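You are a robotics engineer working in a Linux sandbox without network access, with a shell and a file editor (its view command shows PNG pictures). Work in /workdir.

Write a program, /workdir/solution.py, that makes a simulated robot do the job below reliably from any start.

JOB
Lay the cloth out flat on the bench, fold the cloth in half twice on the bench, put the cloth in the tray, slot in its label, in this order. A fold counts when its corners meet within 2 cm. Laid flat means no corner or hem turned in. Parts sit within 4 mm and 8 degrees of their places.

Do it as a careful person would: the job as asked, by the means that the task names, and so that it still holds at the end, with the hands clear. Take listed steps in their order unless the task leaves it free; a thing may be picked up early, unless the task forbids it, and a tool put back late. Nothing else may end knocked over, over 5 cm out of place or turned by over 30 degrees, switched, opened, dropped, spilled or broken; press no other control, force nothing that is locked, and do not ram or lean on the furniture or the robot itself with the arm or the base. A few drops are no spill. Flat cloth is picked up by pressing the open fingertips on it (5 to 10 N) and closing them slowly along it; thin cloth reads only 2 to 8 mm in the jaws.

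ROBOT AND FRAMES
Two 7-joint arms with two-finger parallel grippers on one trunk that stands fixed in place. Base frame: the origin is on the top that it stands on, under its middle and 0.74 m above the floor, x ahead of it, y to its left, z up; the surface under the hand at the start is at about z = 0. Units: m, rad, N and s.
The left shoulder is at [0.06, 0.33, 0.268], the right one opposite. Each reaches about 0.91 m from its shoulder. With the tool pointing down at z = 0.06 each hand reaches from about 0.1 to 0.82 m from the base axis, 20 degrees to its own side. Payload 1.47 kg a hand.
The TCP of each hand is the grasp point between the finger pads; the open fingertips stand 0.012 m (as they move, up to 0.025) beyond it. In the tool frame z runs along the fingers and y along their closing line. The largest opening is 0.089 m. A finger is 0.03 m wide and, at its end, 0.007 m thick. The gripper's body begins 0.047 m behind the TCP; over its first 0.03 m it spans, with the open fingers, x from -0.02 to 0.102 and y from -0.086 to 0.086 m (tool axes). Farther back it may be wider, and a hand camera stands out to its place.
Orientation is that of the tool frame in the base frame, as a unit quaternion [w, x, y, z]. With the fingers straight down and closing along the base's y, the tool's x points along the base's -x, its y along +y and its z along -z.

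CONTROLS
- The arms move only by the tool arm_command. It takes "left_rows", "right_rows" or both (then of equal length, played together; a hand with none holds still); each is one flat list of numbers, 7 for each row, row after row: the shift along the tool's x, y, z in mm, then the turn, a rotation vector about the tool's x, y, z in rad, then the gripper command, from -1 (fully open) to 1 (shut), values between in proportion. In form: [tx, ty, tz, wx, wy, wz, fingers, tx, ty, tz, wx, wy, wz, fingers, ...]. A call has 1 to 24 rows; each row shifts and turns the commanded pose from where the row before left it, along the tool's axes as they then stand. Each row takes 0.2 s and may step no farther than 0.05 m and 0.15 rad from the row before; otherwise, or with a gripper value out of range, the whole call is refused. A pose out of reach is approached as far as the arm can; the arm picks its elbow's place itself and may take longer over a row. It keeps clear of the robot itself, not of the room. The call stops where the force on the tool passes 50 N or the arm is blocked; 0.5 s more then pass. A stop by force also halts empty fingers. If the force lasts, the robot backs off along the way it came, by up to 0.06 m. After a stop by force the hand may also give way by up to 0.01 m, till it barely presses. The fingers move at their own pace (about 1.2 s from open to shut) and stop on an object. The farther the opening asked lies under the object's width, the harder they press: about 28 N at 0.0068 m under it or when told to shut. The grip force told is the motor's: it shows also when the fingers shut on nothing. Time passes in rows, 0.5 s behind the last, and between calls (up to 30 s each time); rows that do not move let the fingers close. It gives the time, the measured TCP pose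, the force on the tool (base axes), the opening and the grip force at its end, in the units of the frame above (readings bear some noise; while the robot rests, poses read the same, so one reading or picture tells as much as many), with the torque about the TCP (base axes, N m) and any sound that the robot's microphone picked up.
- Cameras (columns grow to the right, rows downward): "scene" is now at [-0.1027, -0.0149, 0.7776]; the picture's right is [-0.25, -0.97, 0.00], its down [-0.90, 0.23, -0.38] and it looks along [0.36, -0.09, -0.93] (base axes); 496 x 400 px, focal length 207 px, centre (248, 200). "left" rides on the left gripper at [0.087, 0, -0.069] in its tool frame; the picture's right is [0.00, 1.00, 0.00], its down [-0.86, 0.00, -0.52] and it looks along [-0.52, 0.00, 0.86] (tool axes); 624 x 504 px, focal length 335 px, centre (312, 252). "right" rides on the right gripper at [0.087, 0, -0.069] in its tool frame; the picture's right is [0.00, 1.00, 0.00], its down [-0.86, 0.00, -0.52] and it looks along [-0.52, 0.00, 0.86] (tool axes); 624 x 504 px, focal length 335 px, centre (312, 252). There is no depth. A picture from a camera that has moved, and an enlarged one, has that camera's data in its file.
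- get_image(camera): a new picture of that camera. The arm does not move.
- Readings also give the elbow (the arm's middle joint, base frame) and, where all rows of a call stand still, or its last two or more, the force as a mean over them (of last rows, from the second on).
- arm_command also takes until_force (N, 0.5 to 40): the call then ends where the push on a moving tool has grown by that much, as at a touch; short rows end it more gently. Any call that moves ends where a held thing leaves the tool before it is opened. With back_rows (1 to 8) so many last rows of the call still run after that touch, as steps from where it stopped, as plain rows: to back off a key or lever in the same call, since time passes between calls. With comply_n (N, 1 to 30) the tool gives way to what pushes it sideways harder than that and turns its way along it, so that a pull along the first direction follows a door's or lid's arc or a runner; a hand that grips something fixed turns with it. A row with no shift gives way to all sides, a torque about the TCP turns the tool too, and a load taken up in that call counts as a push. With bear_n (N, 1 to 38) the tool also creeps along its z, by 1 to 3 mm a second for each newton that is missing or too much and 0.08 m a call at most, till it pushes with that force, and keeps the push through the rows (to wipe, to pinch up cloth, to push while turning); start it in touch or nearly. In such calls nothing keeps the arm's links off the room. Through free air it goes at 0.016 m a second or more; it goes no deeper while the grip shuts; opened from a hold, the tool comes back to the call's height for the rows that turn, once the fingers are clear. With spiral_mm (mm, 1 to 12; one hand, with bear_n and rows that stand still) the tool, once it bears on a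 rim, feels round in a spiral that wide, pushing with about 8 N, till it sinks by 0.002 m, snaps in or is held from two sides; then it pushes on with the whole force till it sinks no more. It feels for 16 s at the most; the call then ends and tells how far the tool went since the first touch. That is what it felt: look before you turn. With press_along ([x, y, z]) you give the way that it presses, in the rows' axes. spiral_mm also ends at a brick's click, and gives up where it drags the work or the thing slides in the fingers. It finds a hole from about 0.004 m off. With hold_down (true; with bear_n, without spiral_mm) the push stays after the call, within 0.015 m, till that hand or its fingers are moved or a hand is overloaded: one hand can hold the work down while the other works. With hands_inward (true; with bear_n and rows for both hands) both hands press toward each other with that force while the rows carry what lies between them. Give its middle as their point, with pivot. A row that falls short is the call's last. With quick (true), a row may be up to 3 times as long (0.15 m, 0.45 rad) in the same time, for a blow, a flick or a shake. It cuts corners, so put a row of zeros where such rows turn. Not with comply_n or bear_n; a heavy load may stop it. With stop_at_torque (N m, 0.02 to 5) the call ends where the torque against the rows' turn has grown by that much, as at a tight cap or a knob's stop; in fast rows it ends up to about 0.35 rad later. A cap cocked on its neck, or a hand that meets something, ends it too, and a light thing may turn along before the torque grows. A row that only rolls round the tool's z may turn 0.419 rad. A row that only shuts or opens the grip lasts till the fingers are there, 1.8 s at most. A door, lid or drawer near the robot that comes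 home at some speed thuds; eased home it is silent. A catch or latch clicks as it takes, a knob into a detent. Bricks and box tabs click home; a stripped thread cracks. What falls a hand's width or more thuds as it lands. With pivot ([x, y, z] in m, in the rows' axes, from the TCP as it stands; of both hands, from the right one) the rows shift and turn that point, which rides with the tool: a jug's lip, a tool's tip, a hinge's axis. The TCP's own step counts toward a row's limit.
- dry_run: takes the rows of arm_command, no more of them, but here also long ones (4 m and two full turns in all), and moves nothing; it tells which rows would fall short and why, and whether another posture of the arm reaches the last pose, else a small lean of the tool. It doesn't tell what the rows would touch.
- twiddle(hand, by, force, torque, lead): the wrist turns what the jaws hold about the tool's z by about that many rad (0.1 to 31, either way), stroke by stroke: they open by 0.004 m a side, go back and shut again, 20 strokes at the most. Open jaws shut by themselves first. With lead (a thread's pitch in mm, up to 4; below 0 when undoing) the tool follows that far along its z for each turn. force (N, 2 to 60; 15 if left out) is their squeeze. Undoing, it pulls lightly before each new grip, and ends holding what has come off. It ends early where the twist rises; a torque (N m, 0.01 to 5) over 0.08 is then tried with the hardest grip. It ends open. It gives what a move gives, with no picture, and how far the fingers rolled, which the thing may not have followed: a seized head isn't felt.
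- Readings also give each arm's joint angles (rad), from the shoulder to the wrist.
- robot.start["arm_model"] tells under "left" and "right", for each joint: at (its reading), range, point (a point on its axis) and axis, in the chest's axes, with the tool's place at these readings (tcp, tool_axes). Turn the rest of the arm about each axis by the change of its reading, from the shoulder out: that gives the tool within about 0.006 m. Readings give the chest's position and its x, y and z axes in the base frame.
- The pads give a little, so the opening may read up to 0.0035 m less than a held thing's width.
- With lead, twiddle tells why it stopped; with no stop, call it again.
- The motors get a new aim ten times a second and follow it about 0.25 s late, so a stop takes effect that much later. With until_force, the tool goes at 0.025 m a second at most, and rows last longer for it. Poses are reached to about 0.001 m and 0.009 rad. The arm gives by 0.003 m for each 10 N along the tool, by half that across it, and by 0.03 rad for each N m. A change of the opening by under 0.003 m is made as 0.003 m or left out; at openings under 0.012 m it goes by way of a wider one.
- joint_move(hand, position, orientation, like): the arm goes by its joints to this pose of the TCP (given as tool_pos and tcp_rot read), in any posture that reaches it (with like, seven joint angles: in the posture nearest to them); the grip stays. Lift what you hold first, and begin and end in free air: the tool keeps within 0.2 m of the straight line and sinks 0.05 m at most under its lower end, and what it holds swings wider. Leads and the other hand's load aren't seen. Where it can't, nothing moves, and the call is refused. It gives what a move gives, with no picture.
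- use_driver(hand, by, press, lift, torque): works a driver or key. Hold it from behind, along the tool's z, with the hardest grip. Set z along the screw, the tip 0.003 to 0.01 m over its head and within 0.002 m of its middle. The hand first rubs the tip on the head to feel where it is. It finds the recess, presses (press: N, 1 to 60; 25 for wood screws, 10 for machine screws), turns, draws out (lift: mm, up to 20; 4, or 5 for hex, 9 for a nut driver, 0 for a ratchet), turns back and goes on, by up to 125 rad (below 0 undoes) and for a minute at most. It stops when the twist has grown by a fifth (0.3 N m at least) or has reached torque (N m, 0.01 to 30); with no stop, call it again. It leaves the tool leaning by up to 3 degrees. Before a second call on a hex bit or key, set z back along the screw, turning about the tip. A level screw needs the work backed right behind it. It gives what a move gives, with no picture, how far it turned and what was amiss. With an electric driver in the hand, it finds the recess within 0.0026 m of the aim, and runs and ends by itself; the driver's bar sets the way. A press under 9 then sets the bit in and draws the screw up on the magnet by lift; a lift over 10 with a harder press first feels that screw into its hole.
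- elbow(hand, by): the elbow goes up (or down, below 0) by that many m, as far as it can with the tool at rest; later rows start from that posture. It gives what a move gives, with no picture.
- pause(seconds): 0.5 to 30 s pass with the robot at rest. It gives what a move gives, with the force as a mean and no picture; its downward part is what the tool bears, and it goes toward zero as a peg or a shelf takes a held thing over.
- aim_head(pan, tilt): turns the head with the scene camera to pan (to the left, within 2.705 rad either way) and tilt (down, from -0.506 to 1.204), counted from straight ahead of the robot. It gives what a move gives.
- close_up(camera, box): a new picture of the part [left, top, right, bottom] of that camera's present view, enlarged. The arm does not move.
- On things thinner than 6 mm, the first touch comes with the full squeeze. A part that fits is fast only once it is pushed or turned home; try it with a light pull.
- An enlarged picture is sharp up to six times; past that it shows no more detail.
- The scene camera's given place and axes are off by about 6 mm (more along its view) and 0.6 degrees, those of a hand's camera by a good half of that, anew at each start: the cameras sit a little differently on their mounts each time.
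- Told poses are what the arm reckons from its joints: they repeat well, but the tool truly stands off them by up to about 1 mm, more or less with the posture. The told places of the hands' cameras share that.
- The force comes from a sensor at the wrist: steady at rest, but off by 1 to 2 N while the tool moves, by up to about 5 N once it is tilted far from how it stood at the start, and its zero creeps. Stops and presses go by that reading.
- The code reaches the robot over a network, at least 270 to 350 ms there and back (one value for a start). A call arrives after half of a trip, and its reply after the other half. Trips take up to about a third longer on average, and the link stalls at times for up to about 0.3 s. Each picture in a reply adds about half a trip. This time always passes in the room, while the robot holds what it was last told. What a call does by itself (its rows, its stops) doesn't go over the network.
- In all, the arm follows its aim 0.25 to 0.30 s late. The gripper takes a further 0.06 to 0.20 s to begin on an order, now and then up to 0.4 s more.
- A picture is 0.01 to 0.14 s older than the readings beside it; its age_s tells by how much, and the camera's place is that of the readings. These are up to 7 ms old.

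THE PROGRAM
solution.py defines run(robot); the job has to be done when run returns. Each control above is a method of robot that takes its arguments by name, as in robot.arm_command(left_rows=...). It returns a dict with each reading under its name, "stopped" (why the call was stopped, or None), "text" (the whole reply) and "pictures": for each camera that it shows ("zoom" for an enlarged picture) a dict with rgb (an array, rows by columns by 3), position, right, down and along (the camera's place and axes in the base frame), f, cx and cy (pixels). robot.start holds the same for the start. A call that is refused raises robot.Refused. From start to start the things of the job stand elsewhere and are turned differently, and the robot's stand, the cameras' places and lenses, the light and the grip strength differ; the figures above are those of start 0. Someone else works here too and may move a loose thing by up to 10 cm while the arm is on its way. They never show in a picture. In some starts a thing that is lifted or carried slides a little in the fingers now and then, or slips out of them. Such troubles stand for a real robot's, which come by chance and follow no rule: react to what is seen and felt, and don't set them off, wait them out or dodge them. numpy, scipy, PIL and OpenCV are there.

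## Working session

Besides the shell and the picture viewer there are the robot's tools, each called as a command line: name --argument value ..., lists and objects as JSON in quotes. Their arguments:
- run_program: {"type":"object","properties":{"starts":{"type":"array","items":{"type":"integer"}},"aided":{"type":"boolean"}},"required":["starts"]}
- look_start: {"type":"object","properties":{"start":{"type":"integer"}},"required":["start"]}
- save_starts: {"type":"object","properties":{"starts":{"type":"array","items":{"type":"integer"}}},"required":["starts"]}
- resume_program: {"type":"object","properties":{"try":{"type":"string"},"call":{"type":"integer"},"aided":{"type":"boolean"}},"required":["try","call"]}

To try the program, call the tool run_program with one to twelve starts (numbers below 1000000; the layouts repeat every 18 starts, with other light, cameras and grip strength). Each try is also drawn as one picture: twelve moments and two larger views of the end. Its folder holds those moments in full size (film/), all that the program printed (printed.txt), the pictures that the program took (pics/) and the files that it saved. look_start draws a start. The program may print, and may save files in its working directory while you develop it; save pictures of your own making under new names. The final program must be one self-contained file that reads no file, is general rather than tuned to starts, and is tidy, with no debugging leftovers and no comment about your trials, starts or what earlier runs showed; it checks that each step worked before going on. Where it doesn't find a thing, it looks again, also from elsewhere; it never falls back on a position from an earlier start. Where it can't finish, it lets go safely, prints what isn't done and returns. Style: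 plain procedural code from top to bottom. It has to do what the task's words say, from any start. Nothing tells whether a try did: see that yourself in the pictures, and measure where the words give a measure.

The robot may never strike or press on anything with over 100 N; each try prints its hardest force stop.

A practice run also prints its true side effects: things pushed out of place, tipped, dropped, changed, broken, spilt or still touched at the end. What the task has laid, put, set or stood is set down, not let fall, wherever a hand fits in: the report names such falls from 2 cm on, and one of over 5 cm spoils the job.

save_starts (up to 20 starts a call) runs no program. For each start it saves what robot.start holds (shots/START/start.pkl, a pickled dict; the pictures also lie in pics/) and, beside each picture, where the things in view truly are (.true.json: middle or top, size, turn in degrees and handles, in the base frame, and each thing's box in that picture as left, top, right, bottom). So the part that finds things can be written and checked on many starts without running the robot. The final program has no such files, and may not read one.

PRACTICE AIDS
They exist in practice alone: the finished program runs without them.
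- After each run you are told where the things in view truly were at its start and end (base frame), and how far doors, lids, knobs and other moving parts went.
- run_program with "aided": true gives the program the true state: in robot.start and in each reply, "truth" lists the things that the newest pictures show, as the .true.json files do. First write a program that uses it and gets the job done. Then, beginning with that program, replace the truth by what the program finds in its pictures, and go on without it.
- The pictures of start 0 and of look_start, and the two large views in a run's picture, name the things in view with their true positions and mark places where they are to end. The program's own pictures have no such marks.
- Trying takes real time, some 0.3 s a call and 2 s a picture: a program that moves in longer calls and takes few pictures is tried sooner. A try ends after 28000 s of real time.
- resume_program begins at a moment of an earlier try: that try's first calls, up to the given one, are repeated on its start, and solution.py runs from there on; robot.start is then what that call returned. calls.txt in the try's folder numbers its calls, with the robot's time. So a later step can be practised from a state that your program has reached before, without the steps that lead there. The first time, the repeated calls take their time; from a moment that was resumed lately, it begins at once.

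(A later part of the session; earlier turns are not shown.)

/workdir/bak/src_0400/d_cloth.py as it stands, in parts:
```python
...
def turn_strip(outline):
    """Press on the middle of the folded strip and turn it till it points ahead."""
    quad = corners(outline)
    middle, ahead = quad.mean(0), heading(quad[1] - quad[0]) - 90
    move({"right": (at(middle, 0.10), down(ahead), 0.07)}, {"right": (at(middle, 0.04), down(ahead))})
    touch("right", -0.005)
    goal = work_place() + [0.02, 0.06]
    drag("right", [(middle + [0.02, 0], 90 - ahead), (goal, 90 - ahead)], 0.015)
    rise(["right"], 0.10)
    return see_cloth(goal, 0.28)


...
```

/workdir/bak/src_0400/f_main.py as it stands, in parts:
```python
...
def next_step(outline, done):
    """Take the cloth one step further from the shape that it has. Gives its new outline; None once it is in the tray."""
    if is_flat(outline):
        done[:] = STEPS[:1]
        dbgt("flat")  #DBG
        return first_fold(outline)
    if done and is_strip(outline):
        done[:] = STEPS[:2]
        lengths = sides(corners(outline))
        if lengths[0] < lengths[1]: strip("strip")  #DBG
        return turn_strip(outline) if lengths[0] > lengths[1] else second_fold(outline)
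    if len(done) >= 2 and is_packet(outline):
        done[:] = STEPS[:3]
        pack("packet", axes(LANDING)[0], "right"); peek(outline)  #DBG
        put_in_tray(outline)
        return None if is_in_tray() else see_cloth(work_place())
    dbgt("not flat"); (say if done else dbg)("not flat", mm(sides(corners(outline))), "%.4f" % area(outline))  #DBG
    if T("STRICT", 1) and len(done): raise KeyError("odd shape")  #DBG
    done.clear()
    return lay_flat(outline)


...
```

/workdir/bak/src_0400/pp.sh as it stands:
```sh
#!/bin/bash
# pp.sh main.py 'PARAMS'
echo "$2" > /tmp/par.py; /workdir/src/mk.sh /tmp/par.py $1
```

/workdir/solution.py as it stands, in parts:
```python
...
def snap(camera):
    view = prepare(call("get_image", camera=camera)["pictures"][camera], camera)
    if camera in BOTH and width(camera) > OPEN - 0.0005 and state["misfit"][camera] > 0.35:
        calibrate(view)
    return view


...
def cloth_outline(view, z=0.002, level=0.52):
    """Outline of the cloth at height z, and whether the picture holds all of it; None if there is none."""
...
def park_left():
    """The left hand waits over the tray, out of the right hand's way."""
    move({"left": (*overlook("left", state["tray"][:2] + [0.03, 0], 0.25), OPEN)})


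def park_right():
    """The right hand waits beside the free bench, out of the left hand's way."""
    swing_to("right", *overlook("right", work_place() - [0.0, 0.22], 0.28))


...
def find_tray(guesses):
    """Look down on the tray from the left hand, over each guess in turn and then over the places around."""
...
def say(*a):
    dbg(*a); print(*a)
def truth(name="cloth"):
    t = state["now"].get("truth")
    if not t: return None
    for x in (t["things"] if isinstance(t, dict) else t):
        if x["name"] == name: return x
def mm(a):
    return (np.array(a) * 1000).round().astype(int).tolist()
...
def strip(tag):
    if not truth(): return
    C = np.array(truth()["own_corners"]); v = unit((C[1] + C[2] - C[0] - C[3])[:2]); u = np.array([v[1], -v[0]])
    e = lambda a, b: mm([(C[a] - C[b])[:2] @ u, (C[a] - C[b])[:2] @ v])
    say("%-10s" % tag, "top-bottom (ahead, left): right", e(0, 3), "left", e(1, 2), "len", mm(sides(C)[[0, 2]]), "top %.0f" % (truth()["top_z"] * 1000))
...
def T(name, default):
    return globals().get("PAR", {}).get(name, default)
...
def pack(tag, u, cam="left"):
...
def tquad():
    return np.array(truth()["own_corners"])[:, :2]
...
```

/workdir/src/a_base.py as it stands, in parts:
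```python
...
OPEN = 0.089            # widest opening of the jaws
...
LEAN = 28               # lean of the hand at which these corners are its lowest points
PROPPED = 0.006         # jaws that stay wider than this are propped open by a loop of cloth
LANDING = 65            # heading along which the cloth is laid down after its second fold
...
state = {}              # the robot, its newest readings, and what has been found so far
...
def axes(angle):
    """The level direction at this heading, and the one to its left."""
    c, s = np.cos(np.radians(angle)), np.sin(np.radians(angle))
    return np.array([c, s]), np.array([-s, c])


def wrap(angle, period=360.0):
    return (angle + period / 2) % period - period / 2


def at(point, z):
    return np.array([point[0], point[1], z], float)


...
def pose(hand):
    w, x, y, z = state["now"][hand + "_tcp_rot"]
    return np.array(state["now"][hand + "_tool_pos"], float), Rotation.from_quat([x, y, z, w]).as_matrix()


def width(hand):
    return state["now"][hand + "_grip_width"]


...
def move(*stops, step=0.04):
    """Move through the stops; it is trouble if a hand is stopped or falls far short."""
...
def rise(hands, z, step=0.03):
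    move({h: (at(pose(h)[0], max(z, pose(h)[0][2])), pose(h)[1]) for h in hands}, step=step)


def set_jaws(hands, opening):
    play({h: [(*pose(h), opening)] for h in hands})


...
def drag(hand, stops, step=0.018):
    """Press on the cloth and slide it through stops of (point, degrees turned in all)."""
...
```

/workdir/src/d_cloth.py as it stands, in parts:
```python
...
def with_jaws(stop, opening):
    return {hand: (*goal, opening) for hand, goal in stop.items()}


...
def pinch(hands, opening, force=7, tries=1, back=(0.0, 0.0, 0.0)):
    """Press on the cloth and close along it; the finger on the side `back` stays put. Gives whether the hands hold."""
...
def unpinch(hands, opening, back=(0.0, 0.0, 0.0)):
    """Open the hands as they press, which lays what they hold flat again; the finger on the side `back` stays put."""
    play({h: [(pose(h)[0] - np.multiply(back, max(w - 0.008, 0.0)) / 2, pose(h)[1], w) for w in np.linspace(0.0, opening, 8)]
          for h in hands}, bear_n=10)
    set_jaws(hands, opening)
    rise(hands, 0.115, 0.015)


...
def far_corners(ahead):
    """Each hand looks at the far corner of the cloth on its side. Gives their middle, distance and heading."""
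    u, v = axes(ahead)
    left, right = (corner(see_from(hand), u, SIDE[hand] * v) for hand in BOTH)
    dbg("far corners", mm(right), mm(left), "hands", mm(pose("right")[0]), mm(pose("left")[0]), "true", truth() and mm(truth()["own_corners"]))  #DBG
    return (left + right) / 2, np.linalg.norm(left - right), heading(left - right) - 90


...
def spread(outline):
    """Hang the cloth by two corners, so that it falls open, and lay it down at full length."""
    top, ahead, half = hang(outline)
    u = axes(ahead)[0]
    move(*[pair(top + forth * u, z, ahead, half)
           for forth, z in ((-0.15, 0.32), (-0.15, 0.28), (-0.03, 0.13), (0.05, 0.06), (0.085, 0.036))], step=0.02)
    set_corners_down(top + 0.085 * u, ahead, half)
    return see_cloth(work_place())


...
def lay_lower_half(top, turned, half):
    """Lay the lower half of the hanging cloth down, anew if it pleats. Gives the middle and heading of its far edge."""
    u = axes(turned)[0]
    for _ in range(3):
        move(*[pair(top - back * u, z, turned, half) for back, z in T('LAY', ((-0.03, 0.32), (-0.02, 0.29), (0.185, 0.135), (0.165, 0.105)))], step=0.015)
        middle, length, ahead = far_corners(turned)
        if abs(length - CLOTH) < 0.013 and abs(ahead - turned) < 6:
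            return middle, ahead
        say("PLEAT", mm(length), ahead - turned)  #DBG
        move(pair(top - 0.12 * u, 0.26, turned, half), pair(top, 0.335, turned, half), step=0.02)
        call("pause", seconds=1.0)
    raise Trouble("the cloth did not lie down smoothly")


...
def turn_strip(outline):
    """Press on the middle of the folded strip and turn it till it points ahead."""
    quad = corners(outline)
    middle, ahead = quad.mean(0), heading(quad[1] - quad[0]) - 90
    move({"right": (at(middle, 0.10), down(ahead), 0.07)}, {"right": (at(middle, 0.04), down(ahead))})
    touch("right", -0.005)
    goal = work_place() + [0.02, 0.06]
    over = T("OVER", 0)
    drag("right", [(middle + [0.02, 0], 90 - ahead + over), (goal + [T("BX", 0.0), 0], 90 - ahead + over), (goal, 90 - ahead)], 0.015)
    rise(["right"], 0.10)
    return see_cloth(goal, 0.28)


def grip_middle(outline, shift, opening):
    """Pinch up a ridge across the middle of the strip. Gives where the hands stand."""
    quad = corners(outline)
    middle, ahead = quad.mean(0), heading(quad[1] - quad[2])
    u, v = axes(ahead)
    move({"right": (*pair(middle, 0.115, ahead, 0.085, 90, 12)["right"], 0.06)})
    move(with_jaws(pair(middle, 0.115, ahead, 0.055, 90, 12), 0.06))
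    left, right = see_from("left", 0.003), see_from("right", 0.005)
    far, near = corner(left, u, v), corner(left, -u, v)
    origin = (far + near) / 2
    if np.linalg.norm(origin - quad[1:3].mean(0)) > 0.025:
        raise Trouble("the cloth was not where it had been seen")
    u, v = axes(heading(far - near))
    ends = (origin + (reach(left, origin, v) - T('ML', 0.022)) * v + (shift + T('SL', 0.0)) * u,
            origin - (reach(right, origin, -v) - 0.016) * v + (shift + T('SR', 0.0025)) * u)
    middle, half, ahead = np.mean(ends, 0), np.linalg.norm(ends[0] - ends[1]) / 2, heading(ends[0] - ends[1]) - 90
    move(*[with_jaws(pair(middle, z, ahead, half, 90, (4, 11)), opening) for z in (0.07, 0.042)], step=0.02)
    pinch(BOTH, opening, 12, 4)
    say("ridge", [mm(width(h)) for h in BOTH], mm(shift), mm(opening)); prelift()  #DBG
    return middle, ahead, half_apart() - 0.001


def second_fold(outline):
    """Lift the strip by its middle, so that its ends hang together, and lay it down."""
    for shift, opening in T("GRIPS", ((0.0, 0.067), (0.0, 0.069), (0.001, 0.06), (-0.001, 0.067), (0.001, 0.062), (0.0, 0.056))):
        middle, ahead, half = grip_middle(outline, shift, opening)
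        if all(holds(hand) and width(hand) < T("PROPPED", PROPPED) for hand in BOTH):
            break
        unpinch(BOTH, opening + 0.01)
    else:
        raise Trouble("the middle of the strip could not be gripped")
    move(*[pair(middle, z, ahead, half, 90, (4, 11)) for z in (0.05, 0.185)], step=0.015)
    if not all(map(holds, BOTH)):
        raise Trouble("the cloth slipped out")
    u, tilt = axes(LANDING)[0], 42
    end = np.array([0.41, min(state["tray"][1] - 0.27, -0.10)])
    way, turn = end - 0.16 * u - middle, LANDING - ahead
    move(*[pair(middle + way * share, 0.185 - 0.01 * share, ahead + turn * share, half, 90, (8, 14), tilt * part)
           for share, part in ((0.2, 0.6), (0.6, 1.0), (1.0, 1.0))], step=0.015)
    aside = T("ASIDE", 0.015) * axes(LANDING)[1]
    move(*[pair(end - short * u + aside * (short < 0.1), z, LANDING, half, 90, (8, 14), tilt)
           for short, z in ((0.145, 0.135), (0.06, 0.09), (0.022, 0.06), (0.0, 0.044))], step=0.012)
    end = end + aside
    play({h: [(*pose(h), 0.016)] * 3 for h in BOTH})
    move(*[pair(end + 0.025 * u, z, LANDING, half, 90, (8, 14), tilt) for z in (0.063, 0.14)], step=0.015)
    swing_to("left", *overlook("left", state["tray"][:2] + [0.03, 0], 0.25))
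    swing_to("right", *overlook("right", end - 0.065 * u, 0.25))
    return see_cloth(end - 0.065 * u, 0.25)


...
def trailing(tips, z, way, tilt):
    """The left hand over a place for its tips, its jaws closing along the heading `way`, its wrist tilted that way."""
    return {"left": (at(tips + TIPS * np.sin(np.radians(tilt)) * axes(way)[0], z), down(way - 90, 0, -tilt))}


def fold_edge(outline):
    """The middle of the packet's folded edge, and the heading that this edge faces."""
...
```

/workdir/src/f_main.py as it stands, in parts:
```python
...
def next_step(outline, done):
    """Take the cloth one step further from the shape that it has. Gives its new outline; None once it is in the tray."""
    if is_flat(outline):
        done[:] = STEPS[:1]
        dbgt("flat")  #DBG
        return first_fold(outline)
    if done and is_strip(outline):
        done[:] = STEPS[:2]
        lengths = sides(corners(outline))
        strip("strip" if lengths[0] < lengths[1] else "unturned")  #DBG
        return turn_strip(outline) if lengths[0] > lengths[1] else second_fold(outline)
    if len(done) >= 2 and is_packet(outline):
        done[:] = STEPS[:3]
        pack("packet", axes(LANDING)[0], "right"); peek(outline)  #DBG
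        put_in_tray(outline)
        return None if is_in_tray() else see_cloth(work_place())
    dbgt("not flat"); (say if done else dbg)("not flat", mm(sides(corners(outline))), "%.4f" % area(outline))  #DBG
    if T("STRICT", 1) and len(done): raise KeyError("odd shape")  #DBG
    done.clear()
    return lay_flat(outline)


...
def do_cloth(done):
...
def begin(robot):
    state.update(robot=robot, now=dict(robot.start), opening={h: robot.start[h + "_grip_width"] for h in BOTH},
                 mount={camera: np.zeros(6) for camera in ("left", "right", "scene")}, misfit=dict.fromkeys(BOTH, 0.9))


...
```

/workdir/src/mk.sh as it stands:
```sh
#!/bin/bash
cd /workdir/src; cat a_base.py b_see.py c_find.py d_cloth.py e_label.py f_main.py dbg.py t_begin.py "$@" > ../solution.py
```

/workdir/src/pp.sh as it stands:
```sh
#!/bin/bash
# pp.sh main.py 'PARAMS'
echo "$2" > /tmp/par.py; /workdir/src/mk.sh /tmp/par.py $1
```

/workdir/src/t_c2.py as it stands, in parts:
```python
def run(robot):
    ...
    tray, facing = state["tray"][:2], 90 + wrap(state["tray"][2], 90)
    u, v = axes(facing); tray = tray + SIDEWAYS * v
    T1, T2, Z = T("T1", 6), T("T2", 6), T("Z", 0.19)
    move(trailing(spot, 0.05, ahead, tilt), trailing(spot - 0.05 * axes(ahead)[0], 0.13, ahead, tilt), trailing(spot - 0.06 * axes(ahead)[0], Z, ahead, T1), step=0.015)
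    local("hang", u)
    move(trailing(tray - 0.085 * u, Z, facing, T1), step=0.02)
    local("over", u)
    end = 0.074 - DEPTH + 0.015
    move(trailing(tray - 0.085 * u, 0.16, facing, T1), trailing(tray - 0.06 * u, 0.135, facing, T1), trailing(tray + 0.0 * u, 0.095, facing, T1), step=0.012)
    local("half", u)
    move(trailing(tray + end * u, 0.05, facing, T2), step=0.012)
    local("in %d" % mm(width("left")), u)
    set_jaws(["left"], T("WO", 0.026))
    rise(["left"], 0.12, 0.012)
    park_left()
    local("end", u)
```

View /tmp/m.png

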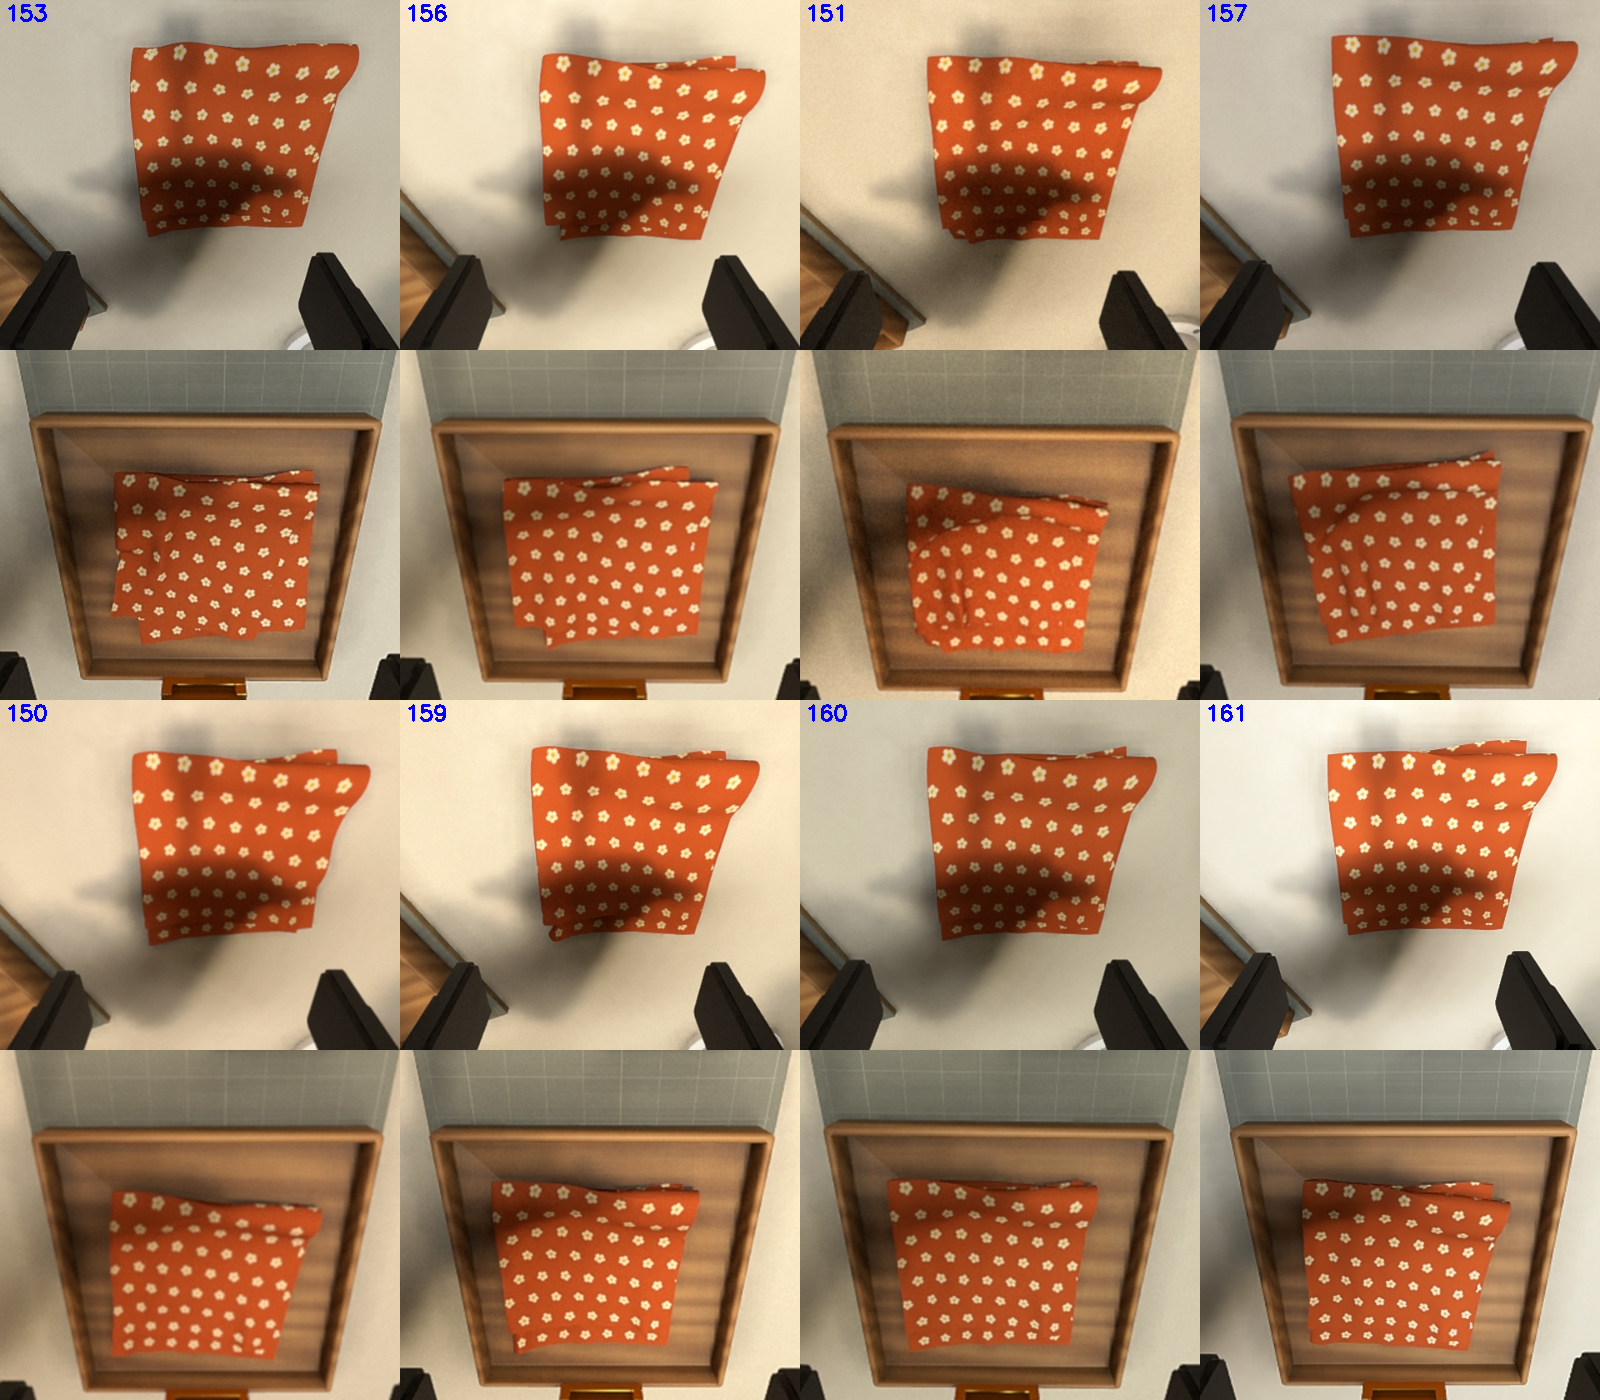

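```bash
cd /workdir/src; python3 - <<'E'
s=open('d_cloth.py').read()
s=s.replace('''    over = T("OVER", 0)
    drag("right", [(middle + [0.02, 0], 90 - ahead + over), (goal + [T("BX", 0.0), 0], 90 - ahead + over), (goal, 90 - ahead)], 0.015)
''','''    drag("right", [(middle + [0.02, 0], 90 - ahead), (goal, 90 - ahead)], 0.015)
''')
s=s.replace('''T('LAY', ((-0.03, 0.32), (-0.02, 0.29), (0.185, 0.135), (0.165, 0.105)))''','''((-0.03, 0.32), (-0.02, 0.29), (0.185, 0.135), (0.165, 0.105))''')
s=s.replace('''        u, v = axes(ahead)
        middle, ahead = middle - (short + T("F1U", 0.005)) * u + T("F1V", -0.002) * v, ahead - T("F1A", 0) * (short < 0.05)
''','''        u = axes(ahead)[0]
        middle, ahead = middle - (short + 0.003) * u, ahead - 2.5 * (short < 0.05)
''')
s=s.replace("T('ML', 0.022)","0.022").replace("(shift + T('SL', 0.0)) * u","0.0 * u").replace("(shift + T('SR', 0.0025)) * u","0.0025 * u").replace(" + 0.0 * u","")
s=s.replace("def grip_middle(outline, shift, opening):","def grip_middle(outline, opening):").replace("mm(shift), ","")
s=s.replace('''    for shift, opening in T("GRIPS", ((0.0, 0.067), (0.0, 0.069), (0.001, 0.06), (-0.001, 0.067), (0.001, 0.062), (0.0, 0.056))):
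        middle, ahead, half = grip_middle(outline, shift, opening)''','''    for opening in (0.056, 0.06, 0.058, 0.062, 0.066):
        middle, ahead, half = grip_middle(outline, opening)''')
s=s.replace('T("PROPPED", PROPPED)','PROPPED').replace('T("ASIDE", 0.015)','0.015')
open('d_cloth.py','w').write(s)
s=open('a_base.py').read()
s=s.replace("PROPPED = 0.006  ","PROPPED = 0.0072 ")
open('a_base.py','w').write(s)
s=open('f_main.py').read()
s=s.replace('''        strip("strip" if lengths[0] < lengths[1] else "unturned")  #DBG''','''        if lengths[0] < lengths[1]: strip("strip")  #DBG''')
open('f_main.py','w').write(s)
E
grep -n 'T(' d_cloth.py | grep -v DBG
cat > t_sc.py <<'E'


def xscoop(seen, ahead, floor, V):
    for depth in (V.get("D", 0.016), 0.02, 0.024):
        move(with_jaws(trailing(seen - 0.045 * axes(ahead)[0], 0.15 + floor, ahead, 0), OPEN))
        edge, ahead = fold_edge(cloth_outline(snap("left"), 0.006 + floor, 0.62 if floor else 0.52)[0])
        u, v = axes(ahead)
        C0 = tquad()
        seen, tips = edge, edge + (0.015 - depth) * u + V.get("LAT", 0) * v
        move(*[with_jaws(trailing(tips, z + floor, ahead, V["TILT"]), 0.03) for z in (0.07, 0.05)], step=0.02)
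        gripped = pinch(["left"], 0.03, V["F"], 1, at(-u, 0))
        snap("left")
        say("scoop", V, "w %.1f" % (1000 * width("left")), "slid", mm((tquad() - C0) @ u) if truth() else None, "z %.1f" % ((pose("left")[0][2] - floor) * 1000))
        if gripped:
            return tips + 0.0, ahead
        unpinch(["left"], 0.034, at(-u, 0))
    raise KeyError("the packet was not gripped")


def put_in_tray(outline):
    import os
    park_right()
    park_left()
    find_tray([state["tray"][:2]])
    facing = 90 + wrap(state["tray"][2], 90)
    u, v = axes(facing)
    seen, ahead = fold_edge(outline)
    for k in range(T("N", 2)):
        V = PAR["V"][os.urandom(1)[0] % len(PAR["V"])]
        floor = 0.014 * (k > 0)
        tips, ahead = xscoop(seen, ahead, floor, V)
        path = ((-0.17, 0.135, -10), (-0.03, 0.145, -15), (-0.015, 0.12, -15), (0.04, 0.08, -5), (0.067, 0.05, 0))
        if k: path = ((0.03, 0.14, -10), (-0.0, 0.19, -10), (-0.09, 0.19, -10), (-0.09, 0.15, -10)) + path[1:]
        move(trailing(tips - 0.02 * axes(ahead)[0], 0.05 + floor, ahead, 0),
             *[trailing(state["tray"][:2] + forth * u + V.get("LAT", 0) * v, z, facing, tilt) for forth, z, tilt in path], step=0.012)
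        set_jaws(["left"], 0.026)
        rise(["left"], 0.12, 0.012)
        park_left()
        pack("in tray", u)
        seen, ahead = state["tray"][:2] + 0.074 * u, facing


def run(robot):
    begin(robot)
    do_cloth([])
E
./pp.sh t_sc.py 'PAR=dict(CTRIES=6, V=[dict(F=26,TILT=3.5),dict(F=26,TILT=3.5,LAT=-0.012),dict(F=14,TILT=1.0)])'; python3 -c "import ast;ast.parse(open('/workdir/solution.py').read())"
```

```text
(no output)
```

run_program --starts '[162,163,164,166,167,168,169,170,171,172,173,174]' --aided true

```text
start 162: the program ran to its end; ended at 224 s after 100 calls; force stops 0; side effects: none; picture: runs/212_start162/film.png
truly, at the start (base frame, m): cloth middle [0.198, -0.669, 0.006], its own corners [[0.308, -0.799, 0.003], [0.356, -0.597, 0.005], [0.068, -0.557, 0.001], [0.05, -0.694, 0.001]], 60% lying open; bench top [0.225, -0.22, 0.0], turned 90.0 degrees; tray top [0.38, 0.01, 0.014], turned 90.0 degrees; label card middle [0.55, -0.03, 0.035], turned 90.0 degrees; tray middle [0.38, 0.01, 0.037], turned 90.0 degrees; fabric project board middle [0.42, 0.01, 0.012], turned 90.0 degrees
truly, at the end (base frame, m): cloth middle [0.385, 0.006, 0.026], its own corners [[0.294, -0.049, 0.017], [0.32, -0.05, 0.029], [0.328, -0.043, 0.015], [0.337, -0.039, 0.014]], 23% lying open; bench top [0.225, -0.22, 0.0], turned 90.0 degrees; tray top [0.38, 0.01, 0.014], turned 90.0 degrees; label card middle [0.55, -0.03, 0.035], turned 90.0 degrees; tray middle [0.38, 0.01, 0.037], turned 90.0 degrees; fabric project board middle [0.42, 0.01, 0.012], turned 90.0 degrees
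strip      top-bottom (ahead, left): right [2, -7] left [-9, -3] len [294, 290] top 14
ridge [3, 4] 56
packet   al [3, 1, -6, 1] lat [-1, -1, 7, -4] | outer -2 inner -7 gap 4 rot -5 m 11 MAX 13 top 22
scoop {'F': 14, 'TILT': 1.0} w 7.3 slid [-6, -2, -8, -6] z 27.6
in tray  al [1, 18, -14, -5] lat [5, -5, 3, -4] | outer 16 inner -8 gap 19 rot 1 m 17 MAX 32 top 40
scoop {'F': 14, 'TILT': 1.0} w 4.4 slid [3, 3, 3, 2] z 26.8
in tray  al [-4, -5, 2, 6] lat [26, 0, -8, -17] | outer -1 inner -4 gap -9 rot 9 m 35 MAX 44 top 55
in tray? [[83, -54], [63, 68], [-52, 78], [-79, -63]] [123, 116, 144, 163] 0.0170

start 163: the program ran to its end; ended at 339 s after 136 calls; force stops 0; side effects: none; picture: runs/212_start163/film.png
truly, at the start (base frame, m): cloth middle [0.209, -0.663, 0.006], its own corners [[0.367, -0.728, 0.003], [0.316, -0.526, 0.005], [0.043, -0.624, 0.001], [0.09, -0.754, 0.001]], 60% lying open; bench top [0.225, -0.22, 0.0], turned 90.0 degrees; tray top [0.38, 0.01, 0.014], turned 90.0 degrees; label card middle [0.55, -0.03, 0.035], turned 90.0 degrees; tray middle [0.38, 0.01, 0.037], turned 90.0 degrees; fabric project board middle [0.42, 0.01, 0.012], turned 90.0 degrees
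truly, at the end (base frame, m): cloth middle [0.389, 0.012, 0.03], its own corners [[0.315, -0.018, 0.017], [0.332, -0.056, 0.019], [0.326, -0.018, 0.016], [0.337, -0.012, 0.014]], 19% lying open; bench top [0.225, -0.22, 0.0], turned 90.0 degrees; tray top [0.38, 0.01, 0.014], turned 90.0 degrees; label card middle [0.55, -0.03, 0.035], turned 90.0 degrees; tray middle [0.38, 0.01, 0.037], turned 90.0 degrees; fabric project board middle [0.42, 0.01, 0.012], turned 90.0 degrees
strip      top-bottom (ahead, left): right [5, -9] left [-9, -2] len [295, 288] top 15
ridge [9, 8] 56
ridge [10, 6] 60
ridge [4, 9] 58
ridge [7, 3] 62
packet   al [2, 5, -7, 0] lat [-3, 1, 6, -3] | outer 4 inner -7 gap 7 rot -6 m 5 MAX 13 top 22
scoop {'F': 26, 'TILT': 3.5} w 4.3 slid [2, 2, 3, 1] z 26.1
in tray  al [2, 9, -9, -3] lat [0, 1, 5, -5] | outer 7 inner -6 gap 12 rot -5 m 9 MAX 18 top 36
scoop {'F': 26, 'TILT': 3.5, 'LAT': -0.012} w 2.4 slid [1, 1, 2, 2] z 25.8
in tray  al [8, -30, 8, 14] lat [12, -4, 1, -10] | outer -38 inner -6 gap -22 rot 3 m 28 MAX 45 top 70
in tray? [[79, -45], [64, 68], [-61, 64], [-63, -63]] [114, 125, 128, 143] 0.0147

start 164: the program ran to its end; ended at 236 s after 101 calls; force stops 0; side effects: none; picture: runs/212_start164/film.png
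truly, at the start (base frame, m): cloth middle [0.197, -0.636, 0.006], its own corners [[0.326, -0.749, 0.003], [0.343, -0.542, 0.005], [0.053, -0.545, 0.001], [0.055, -0.684, 0.001]], 59% lying open; bench top [0.225, -0.22, 0.0], turned 90.0 degrees; tray top [0.38, 0.01, 0.014], turned 90.0 degrees; label card middle [0.55, -0.03, 0.035], turned 90.0 degrees; tray middle [0.38, 0.01, 0.037], turned 90.0 degrees; fabric project board middle [0.42, 0.01, 0.012], turned 90.0 degrees
truly, at the end (base frame, m): cloth middle [0.376, 0.007, 0.028], its own corners [[0.299, -0.025, 0.017], [0.328, -0.035, 0.015], [0.309, -0.021, 0.015], [0.325, -0.019, 0.014]], 21% lying open; bench top [0.225, -0.22, 0.0], turned 90.0 degrees; tray top [0.38, 0.01, 0.014], turned 90.0 degrees; label card middle [0.55, -0.03, 0.035], turned 90.0 degrees; tray middle [0.38, 0.01, 0.037], turned 90.0 degrees; fabric project board middle [0.42, 0.01, 0.012], turned 90.0 degrees
strip      top-bottom (ahead, left): right [5, -6] left [-7, -1] len [294, 289] top 14
ridge [3, 3] 56
packet   al [6, -2, -8, 4] lat [-1, -1, 8, -6] | outer -9 inner -12 gap 4 rot -7 m 15 MAX 19 top 20
scoop {'F': 26, 'TILT': 3.5} w 6.1 slid [3, 3, 5, 3] z 26.0
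in tray  al [-1, 4, -2, 0] lat [-2, -2, 10, -7] | outer 5 inner -2 gap 3 rot -9 m 17 MAX 17 top 36
scoop {'F': 14, 'TILT': 1.0} w 4.7 slid [1, 2, 2, 2] z 26.6
in tray  al [0, -10, 4, 6] lat [16, -13, 6, -10] | outer -10 inner -2 gap -10 rot 7 m 45 MAX 31 top 52
in tray? [[75, -69], [61, 44], [-63, 66], [-116, -26]] [114, 126, 106, 196] 0.0158

start 166: the program ran to its end; ended at 228 s after 98 calls; force stops 0; side effects: none; picture: runs/212_start166/film.png
truly, at the start (base frame, m): cloth middle [0.213, -0.71, 0.006], its own corners [[0.334, -0.832, 0.003], [0.365, -0.625, 0.005], [0.075, -0.61, 0.001], [0.068, -0.747, 0.001]], 59% lying open; bench top [0.225, -0.22, 0.0], turned 90.0 degrees; tray top [0.38, 0.01, 0.014], turned 90.0 degrees; label card middle [0.55, -0.03, 0.035], turned 90.0 degrees; tray middle [0.38, 0.01, 0.037], turned 90.0 degrees; fabric project board middle [0.42, 0.01, 0.012], turned 90.0 degrees
truly, at the end (base frame, m): cloth middle [0.375, 0.013, 0.019], its own corners [[0.286, -0.036, 0.015], [0.318, -0.054, 0.017], [0.296, -0.051, 0.017], [0.289, -0.046, 0.015]], 27% lying open; bench top [0.225, -0.22, 0.0], turned 90.0 degrees; tray top [0.38, 0.01, 0.014], turned 90.0 degrees; label card middle [0.55, -0.03, 0.035], turned 90.0 degrees; tray middle [0.38, 0.01, 0.037], turned 90.0 degrees; fabric project board middle [0.42, 0.01, 0.012], turned 90.0 degrees
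strip      top-bottom (ahead, left): right [0, -2] left [-10, -2] len [292, 292] top 14
ridge [3, 3] 56
packet   al [5, -1, -6, 2] lat [-2, -4, 6, 0] | outer -5 inner -7 gap 4 rot -2 m 9 MAX 13 top 23
scoop {'F': 26, 'TILT': 3.5, 'LAT': -0.012} w 7.6 slid [4, 5, 4, 4] z 26.3
in tray  al [1, 0, -2, 0] lat [-1, -8, 7, 1] | outer -1 inner -2 gap 2 rot 1 m 13 MAX 15 top 38
scoop {'F': 14, 'TILT': 1.0} w 4.3 slid [2, 3, 3, 2] z 26.8
in tray  al [11, -7, -4, 1] lat [11, -21, 1, 8] | outer -18 inner -5 gap 4 rot 20 m 25 MAX 37 top 36
in tray? [[69, -78], [79, 64], [-83, 81], [-90, -59]] [142, 163, 139, 160] 0.0208

start 167: the program ran to its end; ended at 225 s after 97 calls; force stops 0; side effects: none; picture: runs/212_start167/film.png
truly, at the start (base frame, m): cloth middle [0.219, -0.745, 0.006], its own corners [[0.356, -0.848, 0.003], [0.357, -0.639, 0.005], [0.068, -0.665, 0.001], [0.081, -0.803, 0.001]], 60% lying open; bench top [0.225, -0.22, 0.0], turned 90.0 degrees; tray top [0.38, 0.01, 0.014], turned 90.0 degrees; label card middle [0.55, -0.03, 0.035], turned 90.0 degrees; tray middle [0.38, 0.01, 0.037], turned 90.0 degrees; fabric project board middle [0.42, 0.01, 0.012], turned 90.0 degrees
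truly, at the end (base frame, m): cloth middle [0.388, 0.008, 0.025], its own corners [[0.311, -0.001, 0.016], [0.306, -0.044, 0.034], [0.326, -0.024, 0.015], [0.33, 0.03, 0.015]], 23% lying open; bench top [0.225, -0.22, 0.0], turned 90.0 degrees; tray top [0.38, 0.01, 0.014], turned 90.0 degrees; label card middle [0.55, -0.03, 0.035], turned 90.0 degrees; tray middle [0.38, 0.01, 0.037], turned 90.0 degrees; fabric project board middle [0.42, 0.01, 0.012], turned 90.0 degrees
strip      top-bottom (ahead, left): right [0, -3] left [-11, -7] len [292, 296] top 14
ridge [3, 5] 56
packet   al [8, 0, -11, 3] lat [1, -5, 4, 0] | outer -8 inner -14 gap 8 rot 1 m 10 MAX 20 top 23
scoop {'F': 26, 'TILT': 3.5, 'LAT': -0.012} w 2.4 slid [3, 7, 3, 3] z 26.1
in tray  al [5, 8, -15, 2] lat [0, 1, 1, -1] | outer 4 inner -16 gap 13 rot -2 m 2 MAX 23 top 36
scoop {'F': 14, 'TILT': 1.0} w 2.0 slid [2, 4, 3, 2] z 26.2
in tray  al [9, -34, -14, 40] lat [7, 12, -8, -12] | outer -43 inner -54 gap -26 rot -4 m -1 MAX 80 top 56
in tray? [[78, -62], [83, 39], [-57, 78], [-85, -56]] [101, 145, 138, 163] 0.0175

start 168: the program ran to its end; ended at 231 s after 99 calls; force stops 0; side effects: none; picture: runs/212_start168/film.png
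truly, at the start (base frame, m): cloth middle [0.229, -0.733, 0.006], its own corners [[0.345, -0.859, 0.003], [0.385, -0.655, 0.005], [0.096, -0.626, 0.001], [0.083, -0.764, 0.001]], 60% lying open; bench top [0.225, -0.22, 0.0], turned 90.0 degrees; tray top [0.38, 0.01, 0.014], turned 90.0 degrees; label card middle [0.55, -0.03, 0.035], turned 90.0 degrees; fabric project board middle [0.42, 0.01, 0.012], turned 90.0 degrees; tray middle [0.38, 0.01, 0.037], turned 90.0 degrees
truly, at the end (base frame, m): cloth middle [0.372, 0.006, 0.027], its own corners [[0.308, -0.037, 0.018], [0.311, -0.03, 0.033], [0.296, -0.021, 0.016], [0.296, -0.02, 0.015]], 19% lying open; bench top [0.225, -0.22, 0.0], turned 90.0 degrees; tray top [0.38, 0.01, 0.014], turned 90.0 degrees; label card middle [0.55, -0.03, 0.035], turned 90.0 degrees; tray middle [0.38, 0.01, 0.037], turned 90.0 degrees; fabric project board middle [0.42, 0.01, 0.012], turned 90.0 degrees
strip      top-bottom (ahead, left): right [1, -3] left [-9, -4] len [293, 294] top 14
ridge [4, 4] 56
packet   al [4, 2, -6, 0] lat [0, -3, 5, -1] | outer -2 inner -6 gap 6 rot -1 m 9 MAX 12 top 23
scoop {'F': 26, 'TILT': 3.5} w 4.1 slid [3, 3, 3, 3] z 27.4
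in tray  al [2, 4, -5, 0] lat [5, -20, 9, 5] | outer 2 inner -5 gap 5 rot 10 m 29 MAX 30 top 49
scoop {'F': 26, 'TILT': 3.5} w 4.3 slid [2, 2, 3, 2] z 27.0
in tray  al [-10, -3, 6, 7] lat [-5, -8, 7, 7] | outer 7 inner -1 gap -13 rot 2 m 3 MAX 25 top 56
in tray? [[18, -83], [68, 42], [-33, 79], [-102, -28]] [135, 108, 127, 133] 0.0151

start 169: the program ran to its end; ended at 226 s after 97 calls; force stops 0; side effects: none; picture: runs/212_start169/film.png
truly, at the start (base frame, m): cloth middle [0.292, -0.7, 0.006], its own corners [[0.433, -0.796, 0.003], [0.425, -0.588, 0.005], [0.137, -0.628, 0.001], [0.157, -0.765, 0.001]], 59% lying open; bench top [0.225, -0.22, 0.0], turned 90.0 degrees; tray top [0.38, 0.01, 0.014], turned 90.0 degrees; label card middle [0.55, -0.03, 0.035], turned 90.0 degrees; tray middle [0.38, 0.01, 0.037], turned 90.0 degrees; fabric project board middle [0.42, 0.01, 0.012], turned 90.0 degrees
truly, at the end (base frame, m): cloth middle [0.39, 0.004, 0.026], its own corners [[0.31, 0.011, 0.015], [0.315, -0.05, 0.015], [0.327, -0.027, 0.015], [0.341, -0.027, 0.014]], 22% lying open; bench top [0.225, -0.22, 0.0], turned 90.0 degrees; tray top [0.38, 0.01, 0.014], turned 90.0 degrees; label card middle [0.55, -0.03, 0.035], turned 90.0 degrees; tray middle [0.38, 0.01, 0.037], turned 90.0 degrees; fabric project board middle [0.42, 0.01, 0.012], turned 90.0 degrees
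strip      top-bottom (ahead, left): right [0, -2] left [-12, -3] len [290, 291] top 14
ridge [3, 5] 56
packet   al [4, 0, -5, 1] lat [-2, -5, 7, 0] | outer -4 inner -5 gap 4 rot -1 m 10 MAX 13 top 28
scoop {'F': 26, 'TILT': 3.5, 'LAT': -0.012} w 1.9 slid [2, 4, 5, 3] z 25.9
in tray  al [-2, 17, -10, -6] lat [-4, 2, 6, -3] | outer 19 inner -4 gap 15 rot -8 m 2 MAX 27 top 44
scoop {'F': 26, 'TILT': 3.5, 'LAT': -0.012} w 3.0 slid [0, 2, 2, 1] z 25.8
in tray  al [34, -27, -4, -4] lat [13, 8, -4, -18] | outer -61 inner 0 gap 8 rot -5 m 19 MAX 61 top 56
in tray? [[79, -75], [75, 63], [-58, 71], [-74, -55]] [137, 134, 128, 154] 0.0168

start 170: the program ran to its end; ended at 294 s after 139 calls; force stops 2, the hardest at 50 N; side effects: none; picture: runs/212_start170/film.png
truly, at the start (base frame, m): cloth middle [0.24, -0.714, 0.006], its own corners [[0.379, -0.815, 0.003], [0.378, -0.607, 0.005], [0.088, -0.636, 0.001], [0.103, -0.774, 0.001]], 59% lying open; bench top [0.225, -0.22, 0.0], turned 90.0 degrees; tray top [0.38, 0.01, 0.014], turned 90.0 degrees; label card middle [0.55, -0.03, 0.035], turned 90.0 degrees; tray middle [0.38, 0.01, 0.037], turned 90.0 degrees; fabric project board middle [0.42, 0.01, 0.012], turned 90.0 degrees
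truly, at the end (base frame, m): cloth middle [0.382, 0.005, 0.025], its own corners [[0.308, 0.019, 0.015], [0.3, -0.038, 0.022], [0.319, -0.054, 0.016], [0.328, -0.049, 0.015]], 23% lying open; bench top [0.225, -0.22, 0.0], turned 90.0 degrees; tray top [0.38, 0.019, 0.014], turned 91.0 degrees; label card middle [0.55, -0.03, 0.035], turned 90.0 degrees; tray middle [0.379, 0.019, 0.037], turned 91.0 degrees; fabric project board middle [0.42, 0.01, 0.012], turned 90.0 degrees
strip      top-bottom (ahead, left): right [6, -7] left [-11, -2] len [294, 290] top 15
ridge [3, 9] 56
ridge [4, 4] 60
packet   al [1, 2, -4, 1] lat [-4, 0, 9, -5] | outer 1 inner -5 gap 3 rot -9 m 10 MAX 15 top 22
scoop {'F': 26, 'TILT': 3.5, 'LAT': -0.012} w 7.3 slid [3, 5, 6, 3] z 26.6
in tray  al [1, 13, -9, -4] lat [0, -2, 5, -4] | outer 12 inner -5 gap 14 rot -4 m 11 MAX 23 top 37
scoop {'F': 26, 'TILT': 3.5} w 0.0 slid [2, 3, 2, 2] z 26.2
scoop {'F': 26, 'TILT': 3.5} w 0.0 slid [3, 3, 3, 3] z 26.4
scoop {'F': 26, 'TILT': 3.5} w 3.1 slid [0, -1, 0, -1] z 26.3
in tray  al [49, -8, -23, -18] lat [6, 14, -5, -14] | outer -57 inner -5 gap 42 rot -8 m 1 MAX 74 top 63
in tray? [[73, -60], [70, 62], [-58, 72], [-85, -48]] [122, 129, 123, 158] 0.0170

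start 171: the program ran to its end; ended at 224 s after 98 calls; force stops 0; side effects: none; picture: runs/212_start171/film.png
truly, at the start (base frame, m): cloth middle [0.208, -0.737, 0.006], its own corners [[0.337, -0.85, 0.003], [0.354, -0.642, 0.005], [0.063, -0.646, 0.001], [0.066, -0.785, 0.001]], 60% lying open; bench top [0.225, -0.22, 0.0], turned 90.0 degrees; tray top [0.38, 0.01, 0.014], turned 90.0 degrees; label card middle [0.55, -0.03, 0.035], turned 90.0 degrees; tray middle [0.38, 0.01, 0.037], turned 90.0 degrees; fabric project board middle [0.42, 0.01, 0.012], turned 90.0 degrees
truly, at the end (base frame, m): cloth middle [0.38, 0.011, 0.029], its own corners [[0.303, -0.024, 0.015], [0.332, -0.055, 0.03], [0.321, -0.026, 0.015], [0.329, -0.021, 0.014]], 19% lying open; bench top [0.225, -0.22, 0.0], turned 90.0 degrees; tray top [0.38, 0.01, 0.014], turned 90.0 degrees; label card middle [0.55, -0.03, 0.035], turned 90.0 degrees; tray middle [0.38, 0.01, 0.037], turned 90.0 degrees; fabric project board middle [0.42, 0.01, 0.012], turned 90.0 degrees
strip      top-bottom (ahead, left): right [1, -3] left [-8, -3] len [292, 292] top 14
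ridge [4, 4] 56
packet   al [5, 1, -6, 1] lat [-1, -2, 6, -3] | outer -4 inner -7 gap 5 rot -4 m 9 MAX 13 top 22
scoop {'F': 26, 'TILT': 3.5} w 3.6 slid [-7, 1, -7, -6] z 26.3
in tray  al [3, 14, -12, -5] lat [3, -2, 1, -3] | outer 12 inner -8 gap 17 rot 1 m 9 MAX 27 top 38
scoop {'F': 26, 'TILT': 3.5} w 2.1 slid [0, 4, 1, 0] z 25.9
in tray  al [8, -24, 6, 10] lat [18, -11, 0, -8] | outer -31 inner -5 gap -16 rot 10 m 37 MAX 45 top 62
in tray? [[48, -56], [44, 79], [-59, 73], [-81, -62]] [135, 103, 137, 129] 0.0145

start 172: the program ran to its end; ended at 233 s after 109 calls; force stops 0; side effects: none; picture: runs/212_start172/film.png
truly, at the start (base frame, m): cloth middle [0.184, -0.716, 0.006], its own corners [[0.318, -0.822, 0.003], [0.325, -0.614, 0.005], [0.035, -0.633, 0.001], [0.044, -0.772, 0.001]], 60% lying open; bench top [0.225, -0.22, 0.0], turned 90.0 degrees; tray top [0.38, 0.01, 0.014], turned 90.0 degrees; label card middle [0.55, -0.03, 0.035], turned 90.0 degrees; tray middle [0.38, 0.01, 0.037], turned 90.0 degrees; fabric project board middle [0.42, 0.01, 0.012], turned 90.0 degrees
truly, at the end (base frame, m): cloth middle [0.376, 0.014, 0.02], its own corners [[0.302, -0.052, 0.015], [0.301, -0.048, 0.017], [0.294, -0.056, 0.016], [0.306, -0.053, 0.015]], 25% lying open; bench top [0.225, -0.22, 0.0], turned 90.0 degrees; tray top [0.38, 0.016, 0.014], turned 90.0 degrees; label card middle [0.55, -0.03, 0.035], turned 90.0 degrees; tray middle [0.38, 0.016, 0.037], turned 90.0 degrees; fabric project board middle [0.42, 0.01, 0.012], turned 90.0 degrees
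strip      top-bottom (ahead, left): right [3, -4] left [-9, -3] len [293, 292] top 15
ridge [5, 6] 56
packet   al [5, 1, -6, 0] lat [-4, 2, 10, -8] | outer -4 inner -5 gap 6 rot -12 m 13 MAX 19 top 21
scoop {'F': 14, 'TILT': 1.0} w 2.6 slid [7, 8, 9, 6] z 26.7
in tray  al [-3, 4, 2, -2] lat [-7, 3, 13, -10] | outer 7 inner 4 gap 0 rot -16 m 13 MAX 23 top 35
scoop {'F': 14, 'TILT': 1.0} w 0.0 slid [3, 3, 2, 2] z 29.3
scoop {'F': 14, 'TILT': 1.0} w 3.8 slid [2, 3, 3, 3] z 26.4
in tray  al [0, 4, -4, -1] lat [-1, 0, 7, -5] | outer 4 inner -3 gap 4 rot -6 m 11 MAX 12 top 41
in tray? [[57, -72], [75, 72], [-80, 81], [-81, -65]] [145, 155, 145, 138] 0.0200

start 173: the program ran to its end; ended at 231 s after 101 calls; force stops 0; side effects: none; picture: runs/212_start173/film.png
truly, at the start (base frame, m): cloth middle [0.179, -0.651, 0.006], its own corners [[0.299, -0.772, 0.003], [0.332, -0.567, 0.005], [0.042, -0.549, 0.001], [0.033, -0.686, 0.001]], 60% lying open; bench top [0.225, -0.22, 0.0], turned 90.0 degrees; tray top [0.38, 0.01, 0.014], turned 90.0 degrees; label card middle [0.55, -0.03, 0.035], turned 90.0 degrees; tray middle [0.38, 0.01, 0.037], turned 90.0 degrees; fabric project board middle [0.42, 0.01, 0.012], turned 90.0 degrees
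truly, at the end (base frame, m): cloth middle [0.373, 0.012, 0.021], its own corners [[0.289, -0.04, 0.015], [0.31, -0.053, 0.017], [0.286, -0.051, 0.015], [0.292, -0.046, 0.015]], 26% lying open; bench top [0.225, -0.22, 0.0], turned 90.0 degrees; tray top [0.38, 0.01, 0.014], turned 90.0 degrees; label card middle [0.55, -0.03, 0.035], turned 90.0 degrees; tray middle [0.38, 0.01, 0.037], turned 90.0 degrees; fabric project board middle [0.42, 0.01, 0.012], turned 90.0 degrees
strip      top-bottom (ahead, left): right [2, -4] left [-10, -4] len [290, 290] top 14
ridge [4, 3] 56
packet   al [4, 0, -4, 0] lat [-1, -2, 8, -4] | outer -4 inner -5 gap 4 rot -6 m 13 MAX 13 top 23
scoop {'F': 14, 'TILT': 1.0} w 2.3 slid [4, 4, 4, 3] z 26.4
in tray  al [5, -8, 0, 4] lat [5, -23, 15, 4] | outer -12 inner -4 gap -3 rot 8 m 39 MAX 39 top 45
scoop {'F': 14, 'TILT': 1.0} w 3.1 slid [2, 2, 3, 2] z 26.3
in tray  al [8, -6, -3, 2] lat [5, -16, 8, 2] | outer -13 inner -5 gap 2 rot 7 m 27 MAX 25 top 48
in tray? [[45, -83], [74, 65], [-79, 84], [-89, -60]] [151, 155, 144, 137] 0.0201

start 174: the program ran to its end; ended at 218 s after 96 calls; force stops 0; side effects: none; picture: runs/212_start174/film.png
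truly, at the start (base frame, m): cloth middle [0.183, -0.711, 0.006], its own corners [[0.309, -0.827, 0.003], [0.332, -0.62, 0.005], [0.041, -0.617, 0.001], [0.04, -0.755, 0.001]], 60% lying open; bench top [0.225, -0.22, 0.0], turned 90.0 degrees; tray top [0.38, 0.01, 0.014], turned 90.0 degrees; label card middle [0.55, -0.03, 0.035], turned 90.0 degrees; tray middle [0.38, 0.01, 0.037], turned 90.0 degrees; fabric project board middle [0.42, 0.01, 0.012], turned 90.0 degrees
truly, at the end (base frame, m): cloth middle [0.387, 0.001, 0.023], its own corners [[0.308, 0.0, 0.015], [0.321, -0.06, 0.015], [0.325, -0.016, 0.015], [0.335, 0.017, 0.015]], 23% lying open; bench top [0.225, -0.22, 0.0], turned 90.0 degrees; tray top [0.38, 0.01, 0.014], turned 90.0 degrees; label card middle [0.55, -0.03, 0.035], turned 90.0 degrees; tray middle [0.38, 0.01, 0.037], turned 90.0 degrees; fabric project board middle [0.42, 0.01, 0.012], turned 90.0 degrees
strip      top-bottom (ahead, left): right [4, -6] left [-7, -2] len [293, 289] top 14
ridge [3, 3] 56
packet   al [2, 1, -6, 2] lat [3, -3, 1, -1] | outer -1 inner -8 gap 4 rot 2 m 8 MAX 8 top 25
scoop {'F': 26, 'TILT': 3.5} w 3.1 slid [4, 4, 4, 4] z 25.6
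in tray  al [1, 2, -5, 2] lat [2, -4, 4, -2] | outer 1 inner -7 gap 3 rot -0 m 12 MAX 11 top 39
scoop {'F': 26, 'TILT': 3.5, 'LAT': -0.012} w 2.3 slid [2, 2, 2, 2] z 25.7
in tray  al [15, -45, -1, 32] lat [14, 1, -3, -13] | outer -60 inner -33 gap -30 rot 1 m 23 MAX 78 top 49
in tray? [[78, -80], [72, 60], [-62, 63], [-69, -64]] [139, 134, 128, 148] 0.0172
```

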